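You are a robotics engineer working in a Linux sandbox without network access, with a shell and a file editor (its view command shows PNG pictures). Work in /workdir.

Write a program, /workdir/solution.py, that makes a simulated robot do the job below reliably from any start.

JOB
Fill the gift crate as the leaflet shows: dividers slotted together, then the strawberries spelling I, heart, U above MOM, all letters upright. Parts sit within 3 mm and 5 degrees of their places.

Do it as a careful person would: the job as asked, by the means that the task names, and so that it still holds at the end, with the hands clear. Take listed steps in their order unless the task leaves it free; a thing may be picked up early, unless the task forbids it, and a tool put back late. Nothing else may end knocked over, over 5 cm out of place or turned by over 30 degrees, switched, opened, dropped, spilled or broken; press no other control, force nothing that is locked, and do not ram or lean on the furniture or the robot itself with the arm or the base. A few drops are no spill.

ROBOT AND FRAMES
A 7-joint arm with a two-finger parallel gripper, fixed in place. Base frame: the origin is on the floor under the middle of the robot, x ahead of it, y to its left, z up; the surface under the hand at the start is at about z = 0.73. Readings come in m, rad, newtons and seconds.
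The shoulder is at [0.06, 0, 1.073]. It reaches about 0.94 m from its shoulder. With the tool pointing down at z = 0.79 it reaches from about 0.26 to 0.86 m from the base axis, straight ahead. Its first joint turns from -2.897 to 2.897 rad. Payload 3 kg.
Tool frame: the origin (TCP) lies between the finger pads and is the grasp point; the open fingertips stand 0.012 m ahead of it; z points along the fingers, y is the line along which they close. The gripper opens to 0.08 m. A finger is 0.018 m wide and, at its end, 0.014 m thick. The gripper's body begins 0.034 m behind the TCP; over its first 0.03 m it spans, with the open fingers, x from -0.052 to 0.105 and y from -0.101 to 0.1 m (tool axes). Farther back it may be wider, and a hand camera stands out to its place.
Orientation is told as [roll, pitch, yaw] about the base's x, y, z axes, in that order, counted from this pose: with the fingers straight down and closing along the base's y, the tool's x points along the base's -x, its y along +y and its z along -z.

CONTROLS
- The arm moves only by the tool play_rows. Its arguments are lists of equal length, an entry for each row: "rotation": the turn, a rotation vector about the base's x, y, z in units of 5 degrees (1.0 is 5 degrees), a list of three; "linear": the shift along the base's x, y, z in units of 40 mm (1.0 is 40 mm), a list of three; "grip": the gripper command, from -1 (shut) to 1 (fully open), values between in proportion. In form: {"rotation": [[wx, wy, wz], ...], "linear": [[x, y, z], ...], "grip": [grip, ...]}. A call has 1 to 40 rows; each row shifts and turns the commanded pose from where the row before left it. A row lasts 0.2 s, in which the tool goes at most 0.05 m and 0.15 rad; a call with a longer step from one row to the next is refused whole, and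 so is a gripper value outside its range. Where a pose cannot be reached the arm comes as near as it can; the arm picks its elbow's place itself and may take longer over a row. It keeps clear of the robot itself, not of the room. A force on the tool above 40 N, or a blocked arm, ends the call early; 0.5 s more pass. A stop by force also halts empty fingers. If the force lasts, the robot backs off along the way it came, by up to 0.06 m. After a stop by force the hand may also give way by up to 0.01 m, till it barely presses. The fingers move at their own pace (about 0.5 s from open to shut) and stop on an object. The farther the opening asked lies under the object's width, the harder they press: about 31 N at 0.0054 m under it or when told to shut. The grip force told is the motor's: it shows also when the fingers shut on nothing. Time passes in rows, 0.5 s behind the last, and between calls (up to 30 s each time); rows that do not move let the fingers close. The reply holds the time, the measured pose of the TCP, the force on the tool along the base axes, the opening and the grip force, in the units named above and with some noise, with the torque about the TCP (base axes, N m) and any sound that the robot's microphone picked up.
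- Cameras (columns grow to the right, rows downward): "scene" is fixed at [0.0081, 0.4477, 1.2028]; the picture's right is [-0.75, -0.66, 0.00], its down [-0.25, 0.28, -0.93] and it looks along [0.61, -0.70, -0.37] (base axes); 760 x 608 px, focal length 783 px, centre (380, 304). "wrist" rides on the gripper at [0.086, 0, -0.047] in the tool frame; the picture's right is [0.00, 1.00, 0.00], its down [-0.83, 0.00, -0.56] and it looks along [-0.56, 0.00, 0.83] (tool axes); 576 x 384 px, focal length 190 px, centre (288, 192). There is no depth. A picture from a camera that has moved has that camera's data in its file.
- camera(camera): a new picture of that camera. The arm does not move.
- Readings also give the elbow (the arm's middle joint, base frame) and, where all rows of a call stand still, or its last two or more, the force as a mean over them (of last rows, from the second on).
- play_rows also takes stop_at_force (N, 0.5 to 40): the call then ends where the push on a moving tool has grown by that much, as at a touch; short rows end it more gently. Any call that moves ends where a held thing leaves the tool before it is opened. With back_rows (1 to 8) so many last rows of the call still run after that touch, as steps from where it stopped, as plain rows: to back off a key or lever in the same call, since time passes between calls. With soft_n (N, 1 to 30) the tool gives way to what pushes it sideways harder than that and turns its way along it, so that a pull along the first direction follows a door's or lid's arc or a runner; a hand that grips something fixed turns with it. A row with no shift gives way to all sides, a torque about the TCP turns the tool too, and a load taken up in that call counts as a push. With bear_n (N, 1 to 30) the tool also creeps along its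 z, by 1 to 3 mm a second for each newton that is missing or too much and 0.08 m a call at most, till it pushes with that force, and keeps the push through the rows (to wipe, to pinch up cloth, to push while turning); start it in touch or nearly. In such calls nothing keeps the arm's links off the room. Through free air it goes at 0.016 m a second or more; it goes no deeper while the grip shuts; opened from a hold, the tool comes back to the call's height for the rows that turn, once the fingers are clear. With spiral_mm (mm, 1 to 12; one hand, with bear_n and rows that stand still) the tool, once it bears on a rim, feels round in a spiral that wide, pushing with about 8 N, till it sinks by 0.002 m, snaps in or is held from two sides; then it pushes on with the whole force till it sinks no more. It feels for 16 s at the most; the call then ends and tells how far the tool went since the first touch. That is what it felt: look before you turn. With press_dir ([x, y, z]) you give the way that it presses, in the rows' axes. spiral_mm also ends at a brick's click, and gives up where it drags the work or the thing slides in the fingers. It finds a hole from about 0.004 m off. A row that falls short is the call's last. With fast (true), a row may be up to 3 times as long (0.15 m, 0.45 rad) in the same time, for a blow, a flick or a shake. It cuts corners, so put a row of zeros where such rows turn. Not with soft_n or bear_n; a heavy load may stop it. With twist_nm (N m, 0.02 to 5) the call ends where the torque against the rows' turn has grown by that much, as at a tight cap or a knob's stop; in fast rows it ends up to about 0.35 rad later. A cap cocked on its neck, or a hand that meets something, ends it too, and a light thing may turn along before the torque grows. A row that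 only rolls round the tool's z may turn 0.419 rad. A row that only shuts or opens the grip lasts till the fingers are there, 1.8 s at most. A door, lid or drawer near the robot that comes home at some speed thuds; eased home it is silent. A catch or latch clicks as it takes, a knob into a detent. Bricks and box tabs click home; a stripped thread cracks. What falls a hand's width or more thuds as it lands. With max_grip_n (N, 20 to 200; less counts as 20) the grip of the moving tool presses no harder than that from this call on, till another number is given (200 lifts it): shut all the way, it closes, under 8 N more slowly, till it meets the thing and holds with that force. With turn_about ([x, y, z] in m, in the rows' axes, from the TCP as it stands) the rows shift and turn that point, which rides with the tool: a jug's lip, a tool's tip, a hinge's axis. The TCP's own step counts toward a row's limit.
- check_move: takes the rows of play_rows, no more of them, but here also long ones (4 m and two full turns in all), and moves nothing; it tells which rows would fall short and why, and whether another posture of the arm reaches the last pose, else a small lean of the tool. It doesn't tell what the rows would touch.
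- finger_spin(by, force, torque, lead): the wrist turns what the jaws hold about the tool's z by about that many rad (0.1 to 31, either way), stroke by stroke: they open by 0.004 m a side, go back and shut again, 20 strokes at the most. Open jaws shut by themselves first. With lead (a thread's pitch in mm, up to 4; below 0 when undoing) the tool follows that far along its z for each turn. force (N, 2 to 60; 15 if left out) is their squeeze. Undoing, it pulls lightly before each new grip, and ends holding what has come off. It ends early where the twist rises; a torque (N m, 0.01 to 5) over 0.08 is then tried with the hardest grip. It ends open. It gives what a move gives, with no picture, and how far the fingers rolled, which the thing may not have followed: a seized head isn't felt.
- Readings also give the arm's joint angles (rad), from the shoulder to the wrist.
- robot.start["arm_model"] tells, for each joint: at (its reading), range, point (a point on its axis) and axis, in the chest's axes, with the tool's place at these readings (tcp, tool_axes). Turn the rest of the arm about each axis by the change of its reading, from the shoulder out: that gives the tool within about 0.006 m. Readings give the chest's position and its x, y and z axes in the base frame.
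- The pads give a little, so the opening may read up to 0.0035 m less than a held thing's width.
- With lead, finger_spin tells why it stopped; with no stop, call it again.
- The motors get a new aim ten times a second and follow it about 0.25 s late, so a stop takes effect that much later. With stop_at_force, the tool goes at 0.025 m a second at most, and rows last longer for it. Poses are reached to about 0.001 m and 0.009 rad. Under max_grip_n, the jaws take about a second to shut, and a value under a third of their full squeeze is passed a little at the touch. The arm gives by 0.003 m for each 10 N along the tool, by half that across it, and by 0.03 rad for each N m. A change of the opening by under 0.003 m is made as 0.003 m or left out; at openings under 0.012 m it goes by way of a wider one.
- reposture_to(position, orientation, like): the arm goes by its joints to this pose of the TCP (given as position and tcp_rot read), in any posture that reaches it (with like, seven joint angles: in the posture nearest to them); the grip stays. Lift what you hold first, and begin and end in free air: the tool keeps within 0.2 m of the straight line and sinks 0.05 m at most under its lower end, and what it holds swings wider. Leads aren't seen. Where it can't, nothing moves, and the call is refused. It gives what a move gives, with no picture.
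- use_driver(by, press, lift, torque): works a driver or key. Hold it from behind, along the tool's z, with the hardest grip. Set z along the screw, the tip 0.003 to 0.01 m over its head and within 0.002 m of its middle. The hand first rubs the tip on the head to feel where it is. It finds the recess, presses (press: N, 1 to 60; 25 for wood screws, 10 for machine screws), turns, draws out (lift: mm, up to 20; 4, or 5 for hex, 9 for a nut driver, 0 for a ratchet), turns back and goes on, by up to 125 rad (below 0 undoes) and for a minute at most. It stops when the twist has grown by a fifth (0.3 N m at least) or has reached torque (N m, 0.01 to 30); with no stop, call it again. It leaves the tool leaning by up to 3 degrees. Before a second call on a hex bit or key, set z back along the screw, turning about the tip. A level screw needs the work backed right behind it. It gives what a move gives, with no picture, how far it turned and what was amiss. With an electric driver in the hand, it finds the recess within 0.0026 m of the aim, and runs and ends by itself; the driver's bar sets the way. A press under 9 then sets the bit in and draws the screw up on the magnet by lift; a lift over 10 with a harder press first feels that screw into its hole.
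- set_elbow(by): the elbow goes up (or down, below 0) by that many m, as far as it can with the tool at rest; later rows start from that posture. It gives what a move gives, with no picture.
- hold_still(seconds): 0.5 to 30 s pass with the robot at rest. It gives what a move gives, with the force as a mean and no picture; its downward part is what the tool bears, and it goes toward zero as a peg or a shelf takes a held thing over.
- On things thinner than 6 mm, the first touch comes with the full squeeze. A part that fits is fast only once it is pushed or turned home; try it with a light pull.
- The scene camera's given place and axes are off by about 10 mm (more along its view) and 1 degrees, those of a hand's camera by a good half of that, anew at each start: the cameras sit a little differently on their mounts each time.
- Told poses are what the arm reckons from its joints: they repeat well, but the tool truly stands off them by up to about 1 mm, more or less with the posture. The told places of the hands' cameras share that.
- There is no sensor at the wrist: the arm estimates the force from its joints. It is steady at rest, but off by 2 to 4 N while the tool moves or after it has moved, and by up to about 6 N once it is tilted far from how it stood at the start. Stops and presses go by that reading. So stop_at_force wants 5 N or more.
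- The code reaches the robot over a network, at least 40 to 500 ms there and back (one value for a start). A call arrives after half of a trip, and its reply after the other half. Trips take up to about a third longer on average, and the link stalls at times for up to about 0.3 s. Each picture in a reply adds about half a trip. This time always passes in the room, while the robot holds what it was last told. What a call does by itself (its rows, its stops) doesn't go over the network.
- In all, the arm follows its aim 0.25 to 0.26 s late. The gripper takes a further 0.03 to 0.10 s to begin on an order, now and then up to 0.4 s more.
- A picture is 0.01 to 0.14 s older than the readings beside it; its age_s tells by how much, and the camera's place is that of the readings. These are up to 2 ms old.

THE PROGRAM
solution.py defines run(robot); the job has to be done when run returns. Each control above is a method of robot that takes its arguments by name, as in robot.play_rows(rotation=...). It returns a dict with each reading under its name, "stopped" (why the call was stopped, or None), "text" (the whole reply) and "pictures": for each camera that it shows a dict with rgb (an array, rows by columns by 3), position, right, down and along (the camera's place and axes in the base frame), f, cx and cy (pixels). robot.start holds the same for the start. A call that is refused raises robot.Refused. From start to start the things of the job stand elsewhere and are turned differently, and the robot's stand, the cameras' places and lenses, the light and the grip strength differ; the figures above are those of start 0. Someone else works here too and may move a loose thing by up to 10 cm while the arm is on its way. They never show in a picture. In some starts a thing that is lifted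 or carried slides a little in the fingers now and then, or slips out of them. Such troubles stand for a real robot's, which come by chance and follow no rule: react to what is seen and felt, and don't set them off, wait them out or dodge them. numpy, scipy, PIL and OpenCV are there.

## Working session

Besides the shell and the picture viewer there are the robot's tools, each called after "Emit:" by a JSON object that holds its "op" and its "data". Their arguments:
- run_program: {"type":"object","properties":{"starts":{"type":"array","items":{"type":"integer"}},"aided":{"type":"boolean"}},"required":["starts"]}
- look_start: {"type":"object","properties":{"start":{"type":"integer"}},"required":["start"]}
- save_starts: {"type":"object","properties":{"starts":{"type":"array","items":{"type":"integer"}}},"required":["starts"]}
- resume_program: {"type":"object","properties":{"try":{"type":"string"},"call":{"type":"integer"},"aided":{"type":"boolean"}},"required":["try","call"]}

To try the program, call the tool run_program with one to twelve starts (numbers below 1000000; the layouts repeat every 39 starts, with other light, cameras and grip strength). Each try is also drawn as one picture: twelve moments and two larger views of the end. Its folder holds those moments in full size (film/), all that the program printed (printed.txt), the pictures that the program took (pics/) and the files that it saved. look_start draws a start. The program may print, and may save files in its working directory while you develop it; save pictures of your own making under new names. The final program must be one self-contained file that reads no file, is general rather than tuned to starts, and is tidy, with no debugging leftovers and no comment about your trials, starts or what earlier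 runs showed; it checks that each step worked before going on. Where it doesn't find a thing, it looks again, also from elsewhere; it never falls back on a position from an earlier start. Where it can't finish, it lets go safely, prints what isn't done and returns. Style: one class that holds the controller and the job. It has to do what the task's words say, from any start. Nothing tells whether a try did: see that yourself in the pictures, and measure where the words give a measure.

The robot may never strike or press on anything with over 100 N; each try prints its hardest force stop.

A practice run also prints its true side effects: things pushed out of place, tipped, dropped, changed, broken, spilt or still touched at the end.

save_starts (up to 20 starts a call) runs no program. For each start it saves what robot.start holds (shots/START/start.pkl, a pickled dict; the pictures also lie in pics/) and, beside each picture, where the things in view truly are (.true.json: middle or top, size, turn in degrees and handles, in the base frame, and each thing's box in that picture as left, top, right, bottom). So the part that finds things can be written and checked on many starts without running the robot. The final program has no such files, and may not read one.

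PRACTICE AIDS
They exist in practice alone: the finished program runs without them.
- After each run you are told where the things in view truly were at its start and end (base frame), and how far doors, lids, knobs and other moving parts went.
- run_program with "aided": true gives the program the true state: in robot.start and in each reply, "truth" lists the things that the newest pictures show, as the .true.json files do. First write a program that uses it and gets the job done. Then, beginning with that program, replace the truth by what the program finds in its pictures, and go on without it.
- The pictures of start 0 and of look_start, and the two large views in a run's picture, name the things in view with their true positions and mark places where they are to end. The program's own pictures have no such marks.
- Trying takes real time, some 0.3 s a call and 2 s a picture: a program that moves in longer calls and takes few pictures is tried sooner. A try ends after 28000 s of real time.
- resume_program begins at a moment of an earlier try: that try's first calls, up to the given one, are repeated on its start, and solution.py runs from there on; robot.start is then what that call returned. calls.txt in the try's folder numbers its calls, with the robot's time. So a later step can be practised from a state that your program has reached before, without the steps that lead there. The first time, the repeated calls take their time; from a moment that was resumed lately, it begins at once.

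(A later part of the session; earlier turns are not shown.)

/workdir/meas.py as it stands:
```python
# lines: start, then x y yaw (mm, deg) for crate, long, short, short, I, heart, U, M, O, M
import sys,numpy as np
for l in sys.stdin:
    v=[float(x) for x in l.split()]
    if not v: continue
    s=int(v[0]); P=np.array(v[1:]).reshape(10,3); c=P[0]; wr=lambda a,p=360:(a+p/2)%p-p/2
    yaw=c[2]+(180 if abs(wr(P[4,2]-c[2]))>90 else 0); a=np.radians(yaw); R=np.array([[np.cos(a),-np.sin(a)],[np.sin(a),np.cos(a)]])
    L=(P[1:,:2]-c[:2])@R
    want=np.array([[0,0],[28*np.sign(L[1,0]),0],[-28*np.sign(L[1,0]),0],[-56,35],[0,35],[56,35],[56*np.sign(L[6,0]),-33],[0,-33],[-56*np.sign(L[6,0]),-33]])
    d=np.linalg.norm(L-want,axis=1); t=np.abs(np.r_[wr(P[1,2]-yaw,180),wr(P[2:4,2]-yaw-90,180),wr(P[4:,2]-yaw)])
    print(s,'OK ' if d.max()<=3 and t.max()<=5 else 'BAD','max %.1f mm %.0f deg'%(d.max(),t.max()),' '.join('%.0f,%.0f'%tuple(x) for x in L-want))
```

Emit:
{"op": "run_program", "data": {"starts": [200,201,202,203,204,205,206,207,208,209,210,211], "aided": false}}

```text
start 200: the program ran to its end; ended at 611 s after 320 calls; force stops 0; side effects: none; picture: runs/057_start200/film.png
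truly, at the start (base frame, m): gift crate middle [0.622, -0.01, 0.745], turned -2.0 degrees; long divider middle [0.67, 0.221, 0.75], turned -96.0 degrees; short divider middle [0.591, 0.229, 0.75], turned -96.0 degrees; short divider middle [0.631, 0.225, 0.75], turned -96.0 degrees; white letter strawberry middle [0.597, -0.365, 0.753], turned -76.0 degrees; red heart strawberry middle [0.485, -0.267, 0.749], turned -108.0 degrees; pink letter strawberry middle [0.696, -0.217, 0.752], turned -70.0 degrees; brown letter strawberry middle [0.677, -0.295, 0.753], turned -102.0 degrees; beige letter strawberry middle [0.677, -0.364, 0.753], turned -68.0 degrees; brown letter strawberry middle [0.598, -0.295, 0.753], turned -85.0 degrees; divider rack middle [0.631, 0.225, 0.738], turned -96.0 degrees
truly, at the end (base frame, m): gift crate middle [0.627, -0.009, 0.745], turned -1.0 degrees; long divider middle [0.628, -0.009, 0.748], turned 179.0 degrees; short divider middle [0.656, -0.01, 0.748], turned -91.0 degrees; short divider middle [0.6, -0.008, 0.748], turned -91.0 degrees; white letter strawberry middle [0.572, 0.028, 0.755], turned -1.0 degrees; red heart strawberry middle [0.628, 0.025, 0.755], turned -1.0 degrees; pink letter strawberry middle [0.684, 0.025, 0.754], turned -1.0 degrees; brown letter strawberry middle [0.683, -0.043, 0.755], turned 0.0 degrees; beige letter strawberry middle [0.627, -0.042, 0.755], turned -1.0 degrees; brown letter strawberry middle [0.572, -0.04, 0.755], turned -1.0 degrees; crate leaflet middle [0.874, 0.013, 0.863], turned -92.0 degrees; divider rack middle [0.631, 0.225, 0.738], turned -96.0 degrees; baking tray middle [0.636, -0.295, 0.735], turned -90.0 degrees
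short divider: it slipped out of the fingers
berry heart: it is no longer where it was
The crate is filled.

start 201: the program ran to its end; ended at 808 s after 368 calls; force stops 0; side effects: none; picture: runs/057_start201/film.png
truly, at the start (base frame, m): gift crate middle [0.563, -0.025, 0.745], turned 161.0 degrees; long divider middle [0.669, 0.228, 0.75], turned -94.0 degrees; short divider middle [0.589, 0.234, 0.75], turned -94.0 degrees; short divider middle [0.629, 0.231, 0.75], turned -94.0 degrees; white letter strawberry middle [0.61, -0.367, 0.753], turned -75.0 degrees; red heart strawberry middle [0.514, -0.214, 0.749], turned -22.0 degrees; pink letter strawberry middle [0.688, -0.226, 0.752], turned -81.0 degrees; brown letter strawberry middle [0.689, -0.297, 0.753], turned -101.0 degrees; beige letter strawberry middle [0.69, -0.366, 0.753], turned -67.0 degrees; brown letter strawberry middle [0.609, -0.298, 0.753], turned -84.0 degrees; divider rack middle [0.629, 0.231, 0.738], turned -94.0 degrees
truly, at the end (base frame, m): gift crate middle [0.562, -0.024, 0.745], turned 162.0 degrees; long divider middle [0.562, -0.024, 0.748], turned 162.0 degrees; short divider middle [0.536, -0.015, 0.748], turned -108.0 degrees; short divider middle [0.589, -0.032, 0.748], turned -108.0 degrees; white letter strawberry middle [0.52, 0.026, 0.755], turned -18.0 degrees; red heart strawberry middle [0.574, 0.009, 0.755], turned -19.0 degrees; pink letter strawberry middle [0.626, -0.008, 0.754], turned -18.0 degrees; brown letter strawberry middle [0.499, -0.038, 0.755], turned -18.0 degrees; beige letter strawberry middle [0.552, -0.056, 0.755], turned -18.0 degrees; brown letter strawberry middle [0.605, -0.073, 0.755],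 turned -18.0 degrees; divider rack middle [0.629, 0.231, 0.738], turned -94.0 degrees; crate leaflet middle [0.886, -0.067, 0.863], turned -87.0 degrees; baking tray middle [0.648, -0.297, 0.735], turned -89.0 degrees
long divider: it slipped out of the fingers
long divider: it slipped out of the fingers
berry M: it is no longer where it was
berry M: it slipped out of the fingers
The crate is filled.

start 202: the program ran to its end; ended at 416 s after 207 calls; force stops 0; side effects: none; picture: runs/057_start202/film.png
truly, at the start (base frame, m): gift crate middle [0.571, -0.027, 0.745], turned -119.0 degrees; long divider middle [0.665, 0.208, 0.75], turned -94.0 degrees; short divider middle [0.585, 0.214, 0.75], turned -94.0 degrees; short divider middle [0.625, 0.211, 0.75], turned -94.0 degrees; white letter strawberry middle [0.512, -0.27, 0.749], turned 25.0 degrees; red heart strawberry middle [0.598, -0.225, 0.753], turned -110.0 degrees; pink letter strawberry middle [0.678, -0.225, 0.752], turned -82.0 degrees; brown letter strawberry middle [0.688, -0.375, 0.753], turned 44.0 degrees; beige letter strawberry middle [0.569, -0.385, 0.753], turned 149.0 degrees; brown letter strawberry middle [0.598, -0.295, 0.753], turned -85.0 degrees; baking tray middle [0.636, -0.295, 0.735], turned -90.0 degrees
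truly, at the end (base frame, m): gift crate middle [0.574, -0.031, 0.745], turned -119.0 degrees; long divider middle [0.574, -0.03, 0.748], turned -119.0 degrees; short divider middle [0.587, -0.006, 0.748], turned 151.0 degrees; short divider middle [0.56, -0.055, 0.748], turned 151.0 degrees; white letter strawberry middle [0.631, 0.001, 0.755], turned -118.0 degrees; red heart strawberry middle [0.605, -0.047, 0.755], turned -118.0 degrees; pink letter strawberry middle [0.577, -0.096, 0.754], turned -118.0 degrees; brown letter strawberry middle [0.518, -0.063, 0.755], turned -118.0 degrees; beige letter strawberry middle [0.544, -0.014, 0.755], turned -119.0 degrees; brown letter strawberry middle [0.573, 0.035, 0.755], turned -119.0 degrees; divider rack middle [0.627, 0.21, 0.738], turned -95.0 degrees; baking tray middle [0.636, -0.295, 0.735], turned -90.0 degrees; crate leaflet middle [0.904, -0.027, 0.863], turned -83.0 degrees
The crate is filled.

start 203: the program ran to its end; ended at 468 s after 221 calls; force stops 0; side effects: none; picture: runs/057_start203/film.png
truly, at the start (base frame, m): gift crate middle [0.47, 0.376, 0.745], turned -34.0 degrees; long divider middle [0.381, 0.632, 0.75], turned -60.0 degrees; short divider middle [0.311, 0.593, 0.75], turned -60.0 degrees; short divider middle [0.346, 0.613, 0.75], turned -60.0 degrees; white letter strawberry middle [0.751, 0.165, 0.753], turned -31.0 degrees; red heart strawberry middle [0.637, 0.249, 0.753], turned -146.0 degrees; pink letter strawberry middle [0.709, 0.32, 0.752], turned -37.0 degrees; brown letter strawberry middle [0.759, 0.27, 0.753], turned -57.0 degrees; beige letter strawberry middle [0.807, 0.221, 0.753], turned -23.0 degrees; brown letter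 strawberry middle [0.702, 0.214, 0.753], turned -40.0 degrees; divider rack middle [0.346, 0.613, 0.738], turned -60.0 degrees
truly, at the end (base frame, m): gift crate middle [0.471, 0.376, 0.745], turned -34.0 degrees; long divider middle [0.471, 0.377, 0.748], turned -34.0 degrees; short divider middle [0.494, 0.361, 0.748], turned -124.0 degrees; short divider middle [0.447, 0.392, 0.748], turned -124.0 degrees; white letter strawberry middle [0.444, 0.436, 0.755], turned -34.0 degrees; red heart strawberry middle [0.491, 0.405, 0.755], turned -33.0 degrees; pink letter strawberry middle [0.536, 0.374, 0.754], turned -34.0 degrees; brown letter strawberry middle [0.498, 0.318, 0.755], turned -34.0 degrees; beige letter strawberry middle [0.452, 0.35, 0.755], turned -34.0 degrees; brown letter strawberry middle [0.406, 0.382, 0.755], turned -34.0 degrees; divider rack middle [0.345, 0.612, 0.738], turned -60.0 degrees; baking tray middle [0.729, 0.241, 0.735], turned -45.0 degrees; crate leaflet middle [0.688, 0.648, 0.863], turned -39.0 degrees
berry M: it is no longer where it was
The crate is filled.

start 204: the program ran to its end; ended at 511 s after 239 calls; force stops 0; side effects: none; picture: runs/057_start204/film.png
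truly, at the start (base frame, m): gift crate middle [0.621, -0.14, 0.745], turned -88.0 degrees; long divider middle [0.67, 0.097, 0.75], turned -95.0 degrees; short divider middle [0.59, 0.104, 0.75], turned -95.0 degrees; short divider middle [0.63, 0.1, 0.75], turned -95.0 degrees; white letter strawberry middle [0.615, -0.472, 0.753], turned -71.0 degrees; red heart strawberry middle [0.6, -0.387, 0.753], turned 20.0 degrees; pink letter strawberry middle [0.682, -0.325, 0.752], turned -77.0 degrees; brown letter strawberry middle [0.688, -0.396, 0.753], turned -97.0 degrees; beige letter strawberry middle [0.695, -0.464, 0.753], turned -63.0 degrees; brown letter strawberry middle [0.518, -0.392, 0.749], turned -177.0 degrees; baking tray middle [0.647, -0.399, 0.735], turned -85.0 degrees
truly, at the end (base frame, m): gift crate middle [0.62, -0.143, 0.745], turned -88.0 degrees; long divider middle [0.62, -0.143, 0.748], turned -88.0 degrees; short divider middle [0.621, -0.171, 0.748], turned -178.0 degrees; short divider middle [0.619, -0.115, 0.748], turned -178.0 degrees; white letter strawberry middle [0.653, -0.087, 0.755], turned -88.0 degrees; red heart strawberry middle [0.655, -0.142, 0.755], turned -87.0 degrees; pink letter strawberry middle [0.657, -0.198, 0.754], turned -88.0 degrees; brown letter strawberry middle [0.585, -0.089, 0.755], turned -87.0 degrees; beige letter strawberry middle [0.586, -0.145, 0.755], turned -88.0 degrees; brown letter strawberry middle [0.589, -0.201, 0.755], turned -88.0 degrees; crate leaflet middle [0.913, -0.127, 0.863], turned -88.0 degrees; divider rack middle [0.63, 0.1, 0.738], turned -96.0 degrees; baking tray middle [0.647, -0.399, 0.735], turned -85.0 degrees
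The crate is filled.

start 205: the program ran to its end; ended at 563 s after 239 calls; force stops 0; side effects: none; picture: runs/057_start205/film.png
truly, at the start (base frame, m): gift crate middle [0.486, 0.467, 0.745], turned -141.0 degrees; long divider middle [0.374, 0.71, 0.75], turned -50.0 degrees; short divider middle [0.312, 0.658, 0.75], turned -50.0 degrees; short divider middle [0.343, 0.684, 0.75], turned -50.0 degrees; white letter strawberry middle [0.768, 0.247, 0.753], turned -31.0 degrees; red heart strawberry middle [0.67, 0.345, 0.753], turned -65.0 degrees; pink letter strawberry middle [0.726, 0.402, 0.752], turned -37.0 degrees; brown letter strawberry middle [0.776, 0.352, 0.753], turned -57.0 degrees; beige letter strawberry middle [0.825, 0.303, 0.753], turned -23.0 degrees; brown letter strawberry middle [0.572, 0.295, 0.749], turned 164.0 degrees; divider rack middle [0.343, 0.684, 0.738], turned -50.0 degrees
truly, at the end (base frame, m): gift crate middle [0.486, 0.467, 0.745], turned -141.0 degrees; long divider middle [0.486, 0.467, 0.748], turned -141.0 degrees; short divider middle [0.464, 0.45, 0.748], turned -51.0 degrees; short divider middle [0.508, 0.485, 0.748], turned -51.0 degrees; white letter strawberry middle [0.42, 0.46, 0.755], turned 40.0 degrees; red heart strawberry middle [0.463, 0.494, 0.755], turned 41.0 degrees; pink letter strawberry middle [0.507, 0.529, 0.754], turned 40.0 degrees; brown letter strawberry middle [0.55, 0.476, 0.755], turned 40.0 degrees; beige letter strawberry middle [0.506, 0.441, 0.755], turned 40.0 degrees; brown letter strawberry middle [0.462, 0.407, 0.755], turned 38.0 degrees; divider rack middle [0.342, 0.683, 0.738], turned -50.0 degrees; crate leaflet middle [0.73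, 0.677, 0.863], turned -54.0 degrees; baking tray middle [0.747, 0.323, 0.735], turned -45.0 degrees
The crate is filled.

start 206: the program ran to its end; ended at 579 s after 283 calls; force stops 0; side effects: none; picture: runs/057_start206/film.png
truly, at the start (base frame, m): gift crate middle [0.514, 0.422, 0.745], turned -121.0 degrees; long divider middle [0.409, 0.667, 0.75], turned -40.0 degrees; short divider middle [0.358, 0.606, 0.75], turned -40.0 degrees; short divider middle [0.384, 0.637, 0.75], turned -40.0 degrees; white letter strawberry middle [0.766, 0.19, 0.753], turned 171.0 degrees; red heart strawberry middle [0.678, 0.31, 0.753], turned -64.0 degrees; pink letter strawberry middle [0.733, 0.368, 0.752], turned -36.0 degrees; brown letter strawberry middle [0.784, 0.319, 0.753], turned -56.0 degrees; beige letter strawberry middle [0.834, 0.271, 0.753], turned -22.0 degrees; brown letter strawberry middle [0.728, 0.262, 0.753], turned -39.0 degrees
truly, at the end (base frame, m): gift crate middle [0.513, 0.424, 0.745], turned -121.0 degrees; long divider middle [0.514, 0.423, 0.748], turned -121.0 degrees; short divider middle [0.528, 0.448, 0.748], turned -31.0 degrees; short divider middle [0.5, 0.4, 0.748], turned -31.0 degrees; white letter strawberry middle [0.573, 0.453, 0.755], turned -121.0 degrees; red heart strawberry middle [0.544, 0.405, 0.755], turned -120.0 degrees; pink letter strawberry middle [0.515, 0.357, 0.754], turned -120.0 degrees; brown letter strawberry middle [0.457, 0.392, 0.755], turned -121.0 degrees; beige letter strawberry middle [0.486, 0.44, 0.755], turned -122.0 degrees; brown letter strawberry middle [0.514, 0.487, 0.755], turned -123.0 degrees; divider rack middle [0.383, 0.636, 0.738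], turned -40.0 degrees; baking tray middle [0.755, 0.29, 0.735], turned -44.0 degrees; crate leaflet middle [0.753, 0.68, 0.863], turned -48.0 degrees
short divider: it slipped out of the fingers
berry I: it slipped out of the fingers
The crate is filled.

start 207: the program ran to its end; ended at 465 s after 232 calls; force stops 0; side effects: none; picture: runs/057_start207/film.png
truly, at the start (base frame, m): gift crate middle [0.558, -0.181, 0.745], turned -99.0 degrees; long divider middle [0.668, 0.048, 0.75], turned -98.0 degrees; short divider middle [0.589, 0.059, 0.75], turned -98.0 degrees; short divider middle [0.628, 0.054, 0.75], turned -98.0 degrees; white letter strawberry middle [0.606, -0.497, 0.753], turned -80.0 degrees; red heart strawberry middle [0.616, -0.358, 0.753], turned -114.0 degrees; pink letter strawberry middle [0.712, -0.365, 0.752], turned 7.0 degrees; brown letter strawberry middle [0.691, -0.433, 0.753], turned -106.0 degrees; beige letter strawberry middle [0.695, -0.525, 0.753], turned -143.0 degrees; brown letter strawberry middle [0.611, -0.427, 0.753], turned -89.0 degrees; baking tray middle [0.65, -0.43, 0.735], turned -94.0 degrees
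truly, at the end (base frame, m): gift crate middle [0.554, -0.182, 0.745], turned -99.0 degrees; long divider middle [0.554, -0.182, 0.748], turned -99.0 degrees; short divider middle [0.559, -0.154, 0.748], turned 171.0 degrees; short divider middle [0.55, -0.209, 0.748], turned 171.0 degrees; white letter strawberry middle [0.597, -0.133, 0.755], turned -99.0 degrees; red heart strawberry middle [0.589, -0.188, 0.755], turned -98.0 degrees; pink letter strawberry middle [0.578, -0.242, 0.754], turned -99.0 degrees; brown letter strawberry middle [0.512, -0.232, 0.755], turned -99.0 degrees; beige letter strawberry middle [0.521, -0.177, 0.755], turned -100.0 degrees; brown letter strawberry middle [0.53, -0.121, 0.755], turned -99.0 degrees; divider rack middle [0.628, 0.054, 0.738], turned -98.0 degrees; baking tray middle [0.65, -0.43, 0.735], turned -94.0 degrees; crate leaflet middle [0.899, -0.206, 0.863], turned -86.0 degrees
berry I: it is no longer where it was
The crate is filled.

start 208: the program ran to its end; ended at 640 s after 272 calls; force stops 0; side effects: none; picture: runs/057_start208/film.png
truly, at the start (base frame, m): gift crate middle [0.57, 0.439, 0.745], turned -39.0 degrees; long divider middle [0.408, 0.668, 0.75], turned -25.0 degrees; short divider middle [0.375, 0.596, 0.75], turned -25.0 degrees; short divider middle [0.391, 0.632, 0.75], turned -25.0 degrees; white letter strawberry middle [0.779, 0.215, 0.753], turned -31.0 degrees; red heart strawberry middle [0.608, 0.258, 0.749], turned -6.0 degrees; pink letter strawberry middle [0.73, 0.383, 0.752], turned 153.0 degrees; brown letter strawberry middle [0.786, 0.321, 0.753], turned -57.0 degrees; beige letter strawberry middle [0.835, 0.272, 0.753], turned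 -23.0 degrees; brown letter strawberry middle [0.729, 0.264, 0.753], turned -40.0 degrees; divider rack middle [0.391, 0.632, 0.738], turned -25.0 degrees
truly, at the end (base frame, m): gift crate middle [0.569, 0.445, 0.745], turned -39.0 degrees; long divider middle [0.569, 0.445, 0.748], turned -39.0 degrees; short divider middle [0.548, 0.463, 0.748], turned -129.0 degrees; short divider middle [0.591, 0.427, 0.748], turned -129.0 degrees; white letter strawberry middle [0.548, 0.507, 0.755], turned -39.0 degrees; red heart strawberry middle [0.592, 0.472, 0.755], turned -38.0 degrees; pink letter strawberry middle [0.635, 0.437, 0.754], turned -39.0 degrees; brown letter strawberry middle [0.592, 0.383, 0.755], turned -40.0 degrees; beige letter strawberry middle [0.549, 0.419, 0.755], turned -39.0 degrees; brown letter strawberry middle [0.505, 0.454, 0.755], turned -38.0 degrees; crate leaflet middle [0.685, 0.683, 0.863], turned -43.0 degrees; baking tray middle [0.756, 0.292, 0.735], turned -45.0 degrees; divider rack middle [0.391, 0.632, 0.738], turned -25.0 degrees
The crate is filled.

start 209: the program ran to its end; ended at 580 s after 248 calls; force stops 0; side effects: none; picture: runs/057_start209/film.png
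truly, at the start (base frame, m): gift crate middle [0.715, -0.168, 0.745], turned 4.0 degrees; long divider middle [0.761, 0.095, 0.75], turned -90.0 degrees; short divider middle [0.681, 0.095, 0.75], turned -90.0 degrees; short divider middle [0.721, 0.095, 0.75], turned -90.0 degrees; white letter strawberry middle [0.698, -0.464, 0.753], turned -76.0 degrees; red heart strawberry middle [0.696, -0.365, 0.753], turned 2.0 degrees; pink letter strawberry middle [0.778, -0.324, 0.752], turned -82.0 degrees; brown letter strawberry middle [0.778, -0.395, 0.753], turned -102.0 degrees; beige letter strawberry middle [0.778, -0.464, 0.753], turned -68.0 degrees; brown letter strawberry middle [0.617, -0.328, 0.749], turned -56.0 degrees; baking tray middle [0.736, -0.395, 0.735], turned -90.0 degrees
truly, at the end (base frame, m): gift crate middle [0.782, -0.181, 0.745], turned 4.0 degrees; long divider middle [0.761, 0.095, 0.75], turned -90.0 degrees; short divider middle [0.681, 0.095, 0.75], turned -90.0 degrees; short divider middle [0.721, 0.095, 0.75], turned -90.0 degrees; white letter strawberry middle [0.698, -0.464, 0.753], turned -76.0 degrees; red heart strawberry middle [0.696, -0.365, 0.753], turned 2.0 degrees; pink letter strawberry middle [0.778, -0.324, 0.752], turned -82.0 degrees; brown letter strawberry middle [0.778, -0.395, 0.753], turned -102.0 degrees; beige letter strawberry middle [0.778, -0.464, 0.753], turned -68.0 degrees; brown letter strawberry middle [0.617, -0.328, 0.749], turned -56.0 degrees; crate leaflet middle [0.994, -0.063, 0.863], turned -90.0 degrees; baking tray middle [0.736, -0.395, 0.735], turned -90.0 degrees; divider rack middle [0.721, 0.095, 0.738], turned -90.0 degrees
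long divider: the views of the crate don't agree
long divider: a move was stopped: out of reach
long divider: a move was stopped: out of reach
long divider: a move was stopped: out of reach
long divider: a move was stopped: out of reach
long divider: a move was stopped: out of reach
long divider: a move was stopped: out of reach
long divider: a move was stopped: out of reach
long divider: a move was stopped: out of reach
long divider: a move was stopped: out of reach
long divider: a move was stopped: out of reach
long divider: a move was stopped: out of reach
long divider: a move was stopped: out of reach
long divider: a move was stopped: out of reach
long divider: a move was stopped: out of reach
long divider: a move was stopped: out of reach
long divider: a move was stopped: out of reach
long divider: a move was stopped: out of reach
long divider: a move was stopped: out of reach
long divider: a move was stopped: out of reach
long divider: a move was stopped: out of reach
long divider: a move was stopped: out of reach
Not in place: long divider, short divider, short divider, berry I, berry heart, berry U, berry M, berry O, berry M.

start 210: the program ran to its end; ended at 523 s after 239 calls; force stops 0; side effects: none; picture: runs/057_start210/film.png
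truly, at the start (base frame, m): gift crate middle [0.638, -0.136, 0.745], turned -30.0 degrees; long divider middle [0.661, 0.095, 0.75], turned -90.0 degrees; short divider middle [0.581, 0.095, 0.75], turned -90.0 degrees; short divider middle [0.621, 0.095, 0.75], turned -90.0 degrees; white letter strawberry middle [0.598, -0.464, 0.753], turned -76.0 degrees; red heart strawberry middle [0.513, -0.307, 0.749], turned -91.0 degrees; pink letter strawberry middle [0.678, -0.325, 0.752], turned -82.0 degrees; brown letter strawberry middle [0.678, -0.395, 0.753], turned -102.0 degrees; beige letter strawberry middle [0.678, -0.464, 0.753], turned -68.0 degrees; brown letter strawberry middle [0.598, -0.395, 0.753], turned -85.0 degrees
truly, at the end (base frame, m): gift crate middle [0.64, -0.137, 0.745], turned -30.0 degrees; long divider middle [0.64, -0.138, 0.748], turned 150.0 degrees; short divider middle [0.664, -0.152, 0.748], turned -120.0 degrees; short divider middle [0.616, -0.123, 0.748], turned -120.0 degrees; white letter strawberry middle [0.611, -0.08, 0.755], turned -30.0 degrees; red heart strawberry middle [0.658, -0.107, 0.755], turned -30.0 degrees; pink letter strawberry middle [0.707, -0.136, 0.754], turned -30.0 degrees; brown letter strawberry middle [0.576, -0.138, 0.755], turned -30.0 degrees; beige letter strawberry middle [0.624, -0.165, 0.755], turned -30.0 degrees; brown letter strawberry middle [0.672, -0.194, 0.755], turned -29.0 degrees; crate leaflet middle [0.902, -0.14, 0.863], turned -90.0 degrees; divider rack middle [0.622, 0.095, 0.738], turned -90.0 degrees; baking tray middle [0.636, -0.395, 0.735], turned -90.0 degrees
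The crate is filled.

start 211: the program ran to its end; ended at 509 s after 239 calls; force stops 0; side effects: none; picture: runs/057_start211/film.png
truly, at the start (base frame, m): gift crate middle [0.525, 0.4, 0.745], turned -167.0 degrees; long divider middle [0.395, 0.612, 0.75], turned -51.0 degrees; short divider middle [0.333, 0.563, 0.75], turned -51.0 degrees; short divider middle [0.364, 0.587, 0.75], turned -51.0 degrees; white letter strawberry middle [0.736, 0.147, 0.753], turned -49.0 degrees; red heart strawberry middle [0.656, 0.153, 0.75], turned -42.0 degrees; pink letter strawberry middle [0.709, 0.32, 0.752], turned -37.0 degrees; brown letter strawberry middle [0.759, 0.27, 0.753], turned -57.0 degrees; beige letter strawberry middle [0.807, 0.221, 0.753], turned -23.0 degrees; brown letter strawberry middle [0.603, 0.207, 0.749], turned 15.0 degrees; baking tray middle [0.729, 0.241, 0.735], turned -45.0 degrees
truly, at the end (base frame, m): gift crate middle [0.528, 0.402, 0.745], turned -167.0 degrees; long divider middle [0.528, 0.402, 0.748], turned -167.0 degrees; short divider middle [0.556, 0.409, 0.748], turned -77.0 degrees; short divider middle [0.501, 0.396, 0.748], turned -77.0 degrees; white letter strawberry middle [0.467, 0.423, 0.755], turned 13.0 degrees; red heart strawberry middle [0.52, 0.436, 0.755], turned 14.0 degrees; pink letter strawberry middle [0.576, 0.448, 0.754], turned 13.0 degrees; brown letter strawberry middle [0.591, 0.383, 0.755], turned 13.0 degrees; beige letter strawberry middle [0.536, 0.371, 0.755], turned 13.0 degrees; brown letter strawberry middle [0.481, 0.356, 0.755], turned 13.0 degrees; crate leaflet middle [0.751, 0.583, 0.863], turned -51.0 degrees; divider rack middle [0.364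, 0.587, 0.738], turned -52.0 degrees; baking tray middle [0.729, 0.241, 0.735], turned -45.0 degrees
The crate is filled.
```

```bash
cd /workdir && python meas.py <<'E'
200 627 -9 -1 628 -9 179 656 -10 -91 600 -8 -91 572 28 -1 628 25 -1 684 25 -1 683 -43 0 627 -42 -1 572 -40 -1
201 562 -24 162 562 -24 162 536 -15 -108 589 -32 -108 520 26 -18 574 9 -19 626 -8 -18 499 -38 -18 552 -56 -18 605 -73 -18
202 574 -31 -119 574 -30 -119 587 -6 151 560 -55 151 631 1 -118 605 -47 -118 577 -96 -118 518 -63 -118 544 -14 -119 573 35 -119
203 471 376 -34 471 377 -34 494 361 -124 447 392 -124 444 436 -34 491 405 -33 536 374 -34 498 318 -34 452 350 -34 406 382 -34
204 620 -143 -88 620 -143 -88 621 -171 -178 619 -115 -178 653 -87 -88 655 -142 -87 657 -198 -88 585 -89 -87 586 -145 -88 589 -201 -88
205 486 467 -141 486 467 -141 464 450 -51 508 485 -51 420 460 40 463 494 41 507 529 40 550 476 40 506 441 40 462 407 38
206 513 424 -121 514 423 -121 528 448 -31 500 400 -31 573 453 -121 544 405 -120 515 357 -120 457 392 -121 486 440 -122 514 487 -123
207 554 -182 -99 554 -182 -99 559 -154 171 550 -209 171 597 -133 -99 589 -188 -98 578 -242 -99 512 -232 -99 521 -177 -100 530 -121 -99
208 569 445 -39 569 445 -39 548 463 -129 591 427 -129 548 507 -39 592 472 -38 635 437 -39 592 383 -40 549 419 -39 505 454 -38
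210 640 -137 -30 640 -138 150 664 -152 -120 616 -123 -120 611 -80 -30 658 -107 -30 707 -136 -30 576 -138 -30 624 -165 -30 672 -194 -29
211 528 402 -167 528 402 -167 556 409 -77 501 396 -77 467 423 13 520 436 14 576 448 13 591 383 13 536 371 13 481 356 13
E
head -c 5000 runs/057_start209/calls.txt; ls runs/057_start209 runs/057_start209/pics | head -40
```

```text
200 OK  max 1.9 mm 1 deg 1,0 1,-0 1,1 0,1 0,-1 0,-0 1,-0 1,0 2,1
201 OK  max 1.2 mm 1 deg 0,0 0,1 0,1 1,-0 1,0 -0,-0 0,0 0,-1 0,-0
202 OK  max 1.5 mm 1 deg -1,-0 -0,-1 -0,-1 0,-1 -1,-0 -1,-1 -1,-0 -0,-1 -1,0
203 OK  max 2.0 mm 1 deg -1,1 -1,0 -1,-0 0,-0 0,0 -1,-0 -1,0 -1,1 -1,2
204 OK  max 1.3 mm 1 deg 0,0 0,0 -0,-0 1,-0 0,0 0,0 1,-0 1,-1 1,-0
205 OK  max 1.5 mm 2 deg 0,0 0,1 0,0 0,1 -1,0 -1,-0 -1,-0 -1,0 -0,1
206 OK  max 2.0 mm 2 deg 0,1 -0,0 -1,1 0,1 0,1 0,1 0,1 0,2 1,1
207 OK  max 2.0 mm 1 deg 0,0 -0,1 -1,0 1,-0 0,1 -0,-2 -0,-1 0,-0 -0,-0
208 OK  max 1.1 mm 1 deg 0,0 0,1 0,-0 1,-0 1,0 0,0 1,-1 1,0 1,-0
210 OK  max 2.4 mm 1 deg 0,-1 0,-1 0,0 2,-0 1,-0 2,-1 1,0 0,1 0,-0
211 OK  max 1.5 mm 1 deg 0,0 1,1 0,0 1,-1 -0,-0 1,-1 1,0 1,1 -0,-1
1 0.2 s camera
2 5.7 s play_rows
3 6.0 s camera
4 12.2 s play_rows
5 12.4 s camera
6 17.1 s play_rows
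7 17.3 s camera
8 21.7 s play_rows
9 21.9 s camera
10 26.6 s play_rows
11 26.9 s camera
12 31.0 s play_rows
13 31.2 s camera
14 35.0 s play_rows
15 35.3 s camera
16 36.5 s camera
17 43.8 s play_rows
18 44.1 s camera
19 50.1 s play_rows
20 50.4 s camera
21 55.0 s play_rows
22 55.2 s camera
23 59.8 s play_rows
24 60.0 s camera
25 64.5 s play_rows
26 66.0 s play_rows
27 68.3 s reposture_to
28 69.8 s play_rows
29 70.1 s camera
30 75.3 s play_rows
31 75.5 s camera
32 80.4 s play_rows
33 80.6 s camera
34 85.2 s play_rows
35 85.4 s camera
36 89.8 s play_rows
37 91.4 s play_rows
38 93.6 s reposture_to
39 95.2 s play_rows
40 95.4 s camera
41 101.8 s play_rows
42 102.0 s camera
43 107.2 s play_rows
44 107.5 s camera
45 112.0 s play_rows
46 112.2 s camera
47 116.8 s play_rows
48 118.5 s play_rows
49 120.8 s reposture_to
50 122.4 s play_rows
51 122.7 s camera
52 127.8 s play_rows
53 128.1 s camera
54 132.8 s play_rows
55 133.1 s camera
56 137.2 s play_rows
57 137.5 s camera
58 141.8 s play_rows
59 143.4 s play_rows
60 145.8 s reposture_to
61 147.3 s play_rows
62 147.5 s camera
63 153.2 s play_rows
64 153.5 s camera
65 158.2 s play_rows
66 158.5 s camera
67 162.6 s play_rows
68 162.9 s camera
69 167.1 s play_rows
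70 168.6 s play_rows
71 171.0 s reposture_to
72 172.6 s play_rows
73 172.8 s camera
74 179.2 s play_rows
75 179.5 s camera
76 184.4 s play_rows
77 184.7 s camera
78 189.1 s play_rows
79 189.3 s camera
80 193.8 s play_rows
81 195.3 s play_rows
82 197.7 s reposture_to
83 199.2 s play_rows
84 199.5 s camera
85 206.2 s play_rows
86 206.5 s camera
87 211.3 s play_rows
88 211.6 s camera
89 216.5 s play_rows
90 216.8 s camera
91 221.1 s play_rows
92 222.6 s play_rows
93 225.0 s reposture_to
94 226.5 s play_rows
95 226.8 s camera
96 232.6 s play_rows
97 232.8 s camera
98 237.7 s play_rows
99 237.9 s camera
100 242.3 s play_rows
101 242.6 s camera
102 247.2 s play_rows
103 248.8 s play_rows
104 251.2 s reposture_to
105 252.8 s play_rows
106 253.1 s camera
107 259.3 s play_rows
108 259.6 s camera
109 264.2 s play_rows
110 264.4 s camera
111 268.7 s play_rows
112 269.0 s camera
113 273.2 s play_rows
114 274.7 s play_rows
115 277.0 s reposture_to
116 278.5 s play_rows
117 278.8 s camera
118 284.4 s play_rows
119 284.6 s camera
120 289.4 s play_rows
121 289.6 s camera
122 294.2 s play_rows
123 294.4 s camera
124 299.0 s play_rows
125 300.5 s play_rows
126 302.8 s reposture_to
127 304.4 s play_rows
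128 304.7 s camera
129 310.3 s play_rows
130 310.6 s camera
131 315.1 s play_rows
132 315.4 s camera
133 319.6 s play_rows
134 319.8 s camera
135 324.0 s play_rows
136 325.5 s play_rows
137 327.9 s reposture_to
138 329.4 s play_rows
139 329.7 s camera
140 335.4 s play_rows
141 335.7 s camera
142 340.4 s play_rows
143 340.6 s camera
144 344.8 s play_rows
145 345.0 s camera
146 349.3 s play_rows
147 350.9 s play_rows
148 353.3 s reposture_to
149 354.8 s play_rows
150 355.0 s camera
151 360.3 s play_rows
152 360.5 s camera
153 365.4 s play_rows
154 365.6 s camera
155 370.1 s play_rows
156 370.3 s camera
157 374.8 s play_rows
158 376.3 s play_rows
159 378.7 s reposture_to
160 380.2 s play_rows
161 380.5 s camera
162 386.8 s play_rows
163 387.1 s camera
164 391.8 s play_rows
165 392.1 s camera
166 396.2 s play_rows
167 396.5 s camera
168 400.7 s play_rows
169 402.2 s play_rows
170 404.5 s reposture_to
171 406.1 s play_rows
172 406.4 s camera
173 412.1 s play_rows
174 412.3 s camera
175 416.9 s play_rows
176 417.1 s camera
177 421.2 s play_rows
178 421.4 s camera
179 425.7 s play_rows
180 427.1 s play_rows
181 429.6 s reposture_to
182 431.1 s play_rows
183 431.4 s camera
184 437.3 s play_rows
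185 437.5 s camera
186 442.1 s play_rows
187 442.4 s camera
188 446.6 s play_rows
189 446.9 s camera
190 451.2 s play_rows
191 452.7 s play_rows
192 455.1 s reposture_to
193 456.6 s play_rows
194 456.9 s camera
195 462.4 s play_rows
196 462.6 s camera
197 467.1 s play_rows
198 467.4 s camera
199 471.6 s play_rows
200 471.8 s camera
201 476.0 s play_rows
202 477.4 s play_rows
203 479.8 s reposture_to
204 481.3 s play_rows
205 481.6 s camera
206 487.3 s play_rows
207 487.5 s camera
208 492.0 s play_rows
209 492.2 s camera
210 496.4 s play_rows
211 496.7 s camera
212 501.0 s play_rows
213 502.5 s play_rows
214 504.9 s reposture_to
215 506.5 s play_rows
216 506.7 s camera
217 511.7 s play_rows
218 511.9 s camera
219 516.6 s play_rows
220 516.8 s camera
221 521.1 s play_rows
222 521.4 s camera
223 525.4 s play_rows
224 526.9 s play_rows
225 529.4 s reposture_to
226 530.9 s play_rows
227 531.1 s camera
228 536.5 s play_rows
229 536.7 s camera
230 541.1 s play_rows
231 541.4 s camera
232 545.6 s play_rows
233 545.8 s camera
234 550.1 s play_rows
235 551.7 s play_rows
236 554.0 s reposture_to
237 555.6 s play_rows
238 555.8 s camera
239 561.5 s play_rows
240 561.7 s camera
241 566.5 s play_rows
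242 566.7 s camera
243 570.9 s play_rows
244 571.1 s camera
24runs/057_start209:
calls.txt
film
film.png
pics
printed.txt
solution.py

runs/057_start209/pics:
000_scene.json
000_scene.png
000_wrist.json
000_wrist.png
001_wrist.json
001_wrist.png
004_wrist.json
004_wrist.png
007_wrist.json
007_wrist.png
009_wrist.json
009_wrist.png
012_wrist.json
012_wrist.png
015_wrist.json
015_wrist.png
017_wrist.json
017_wrist.png
020_wrist.json
020_wrist.png
021_wrist.json
021_wrist.png
024_wrist.json
024_wrist.png
027_wrist.json
027_wrist.png
029_wrist.json
029_wrist.png
032_wrist.json
032_wrist.png
039_wrist.json
```

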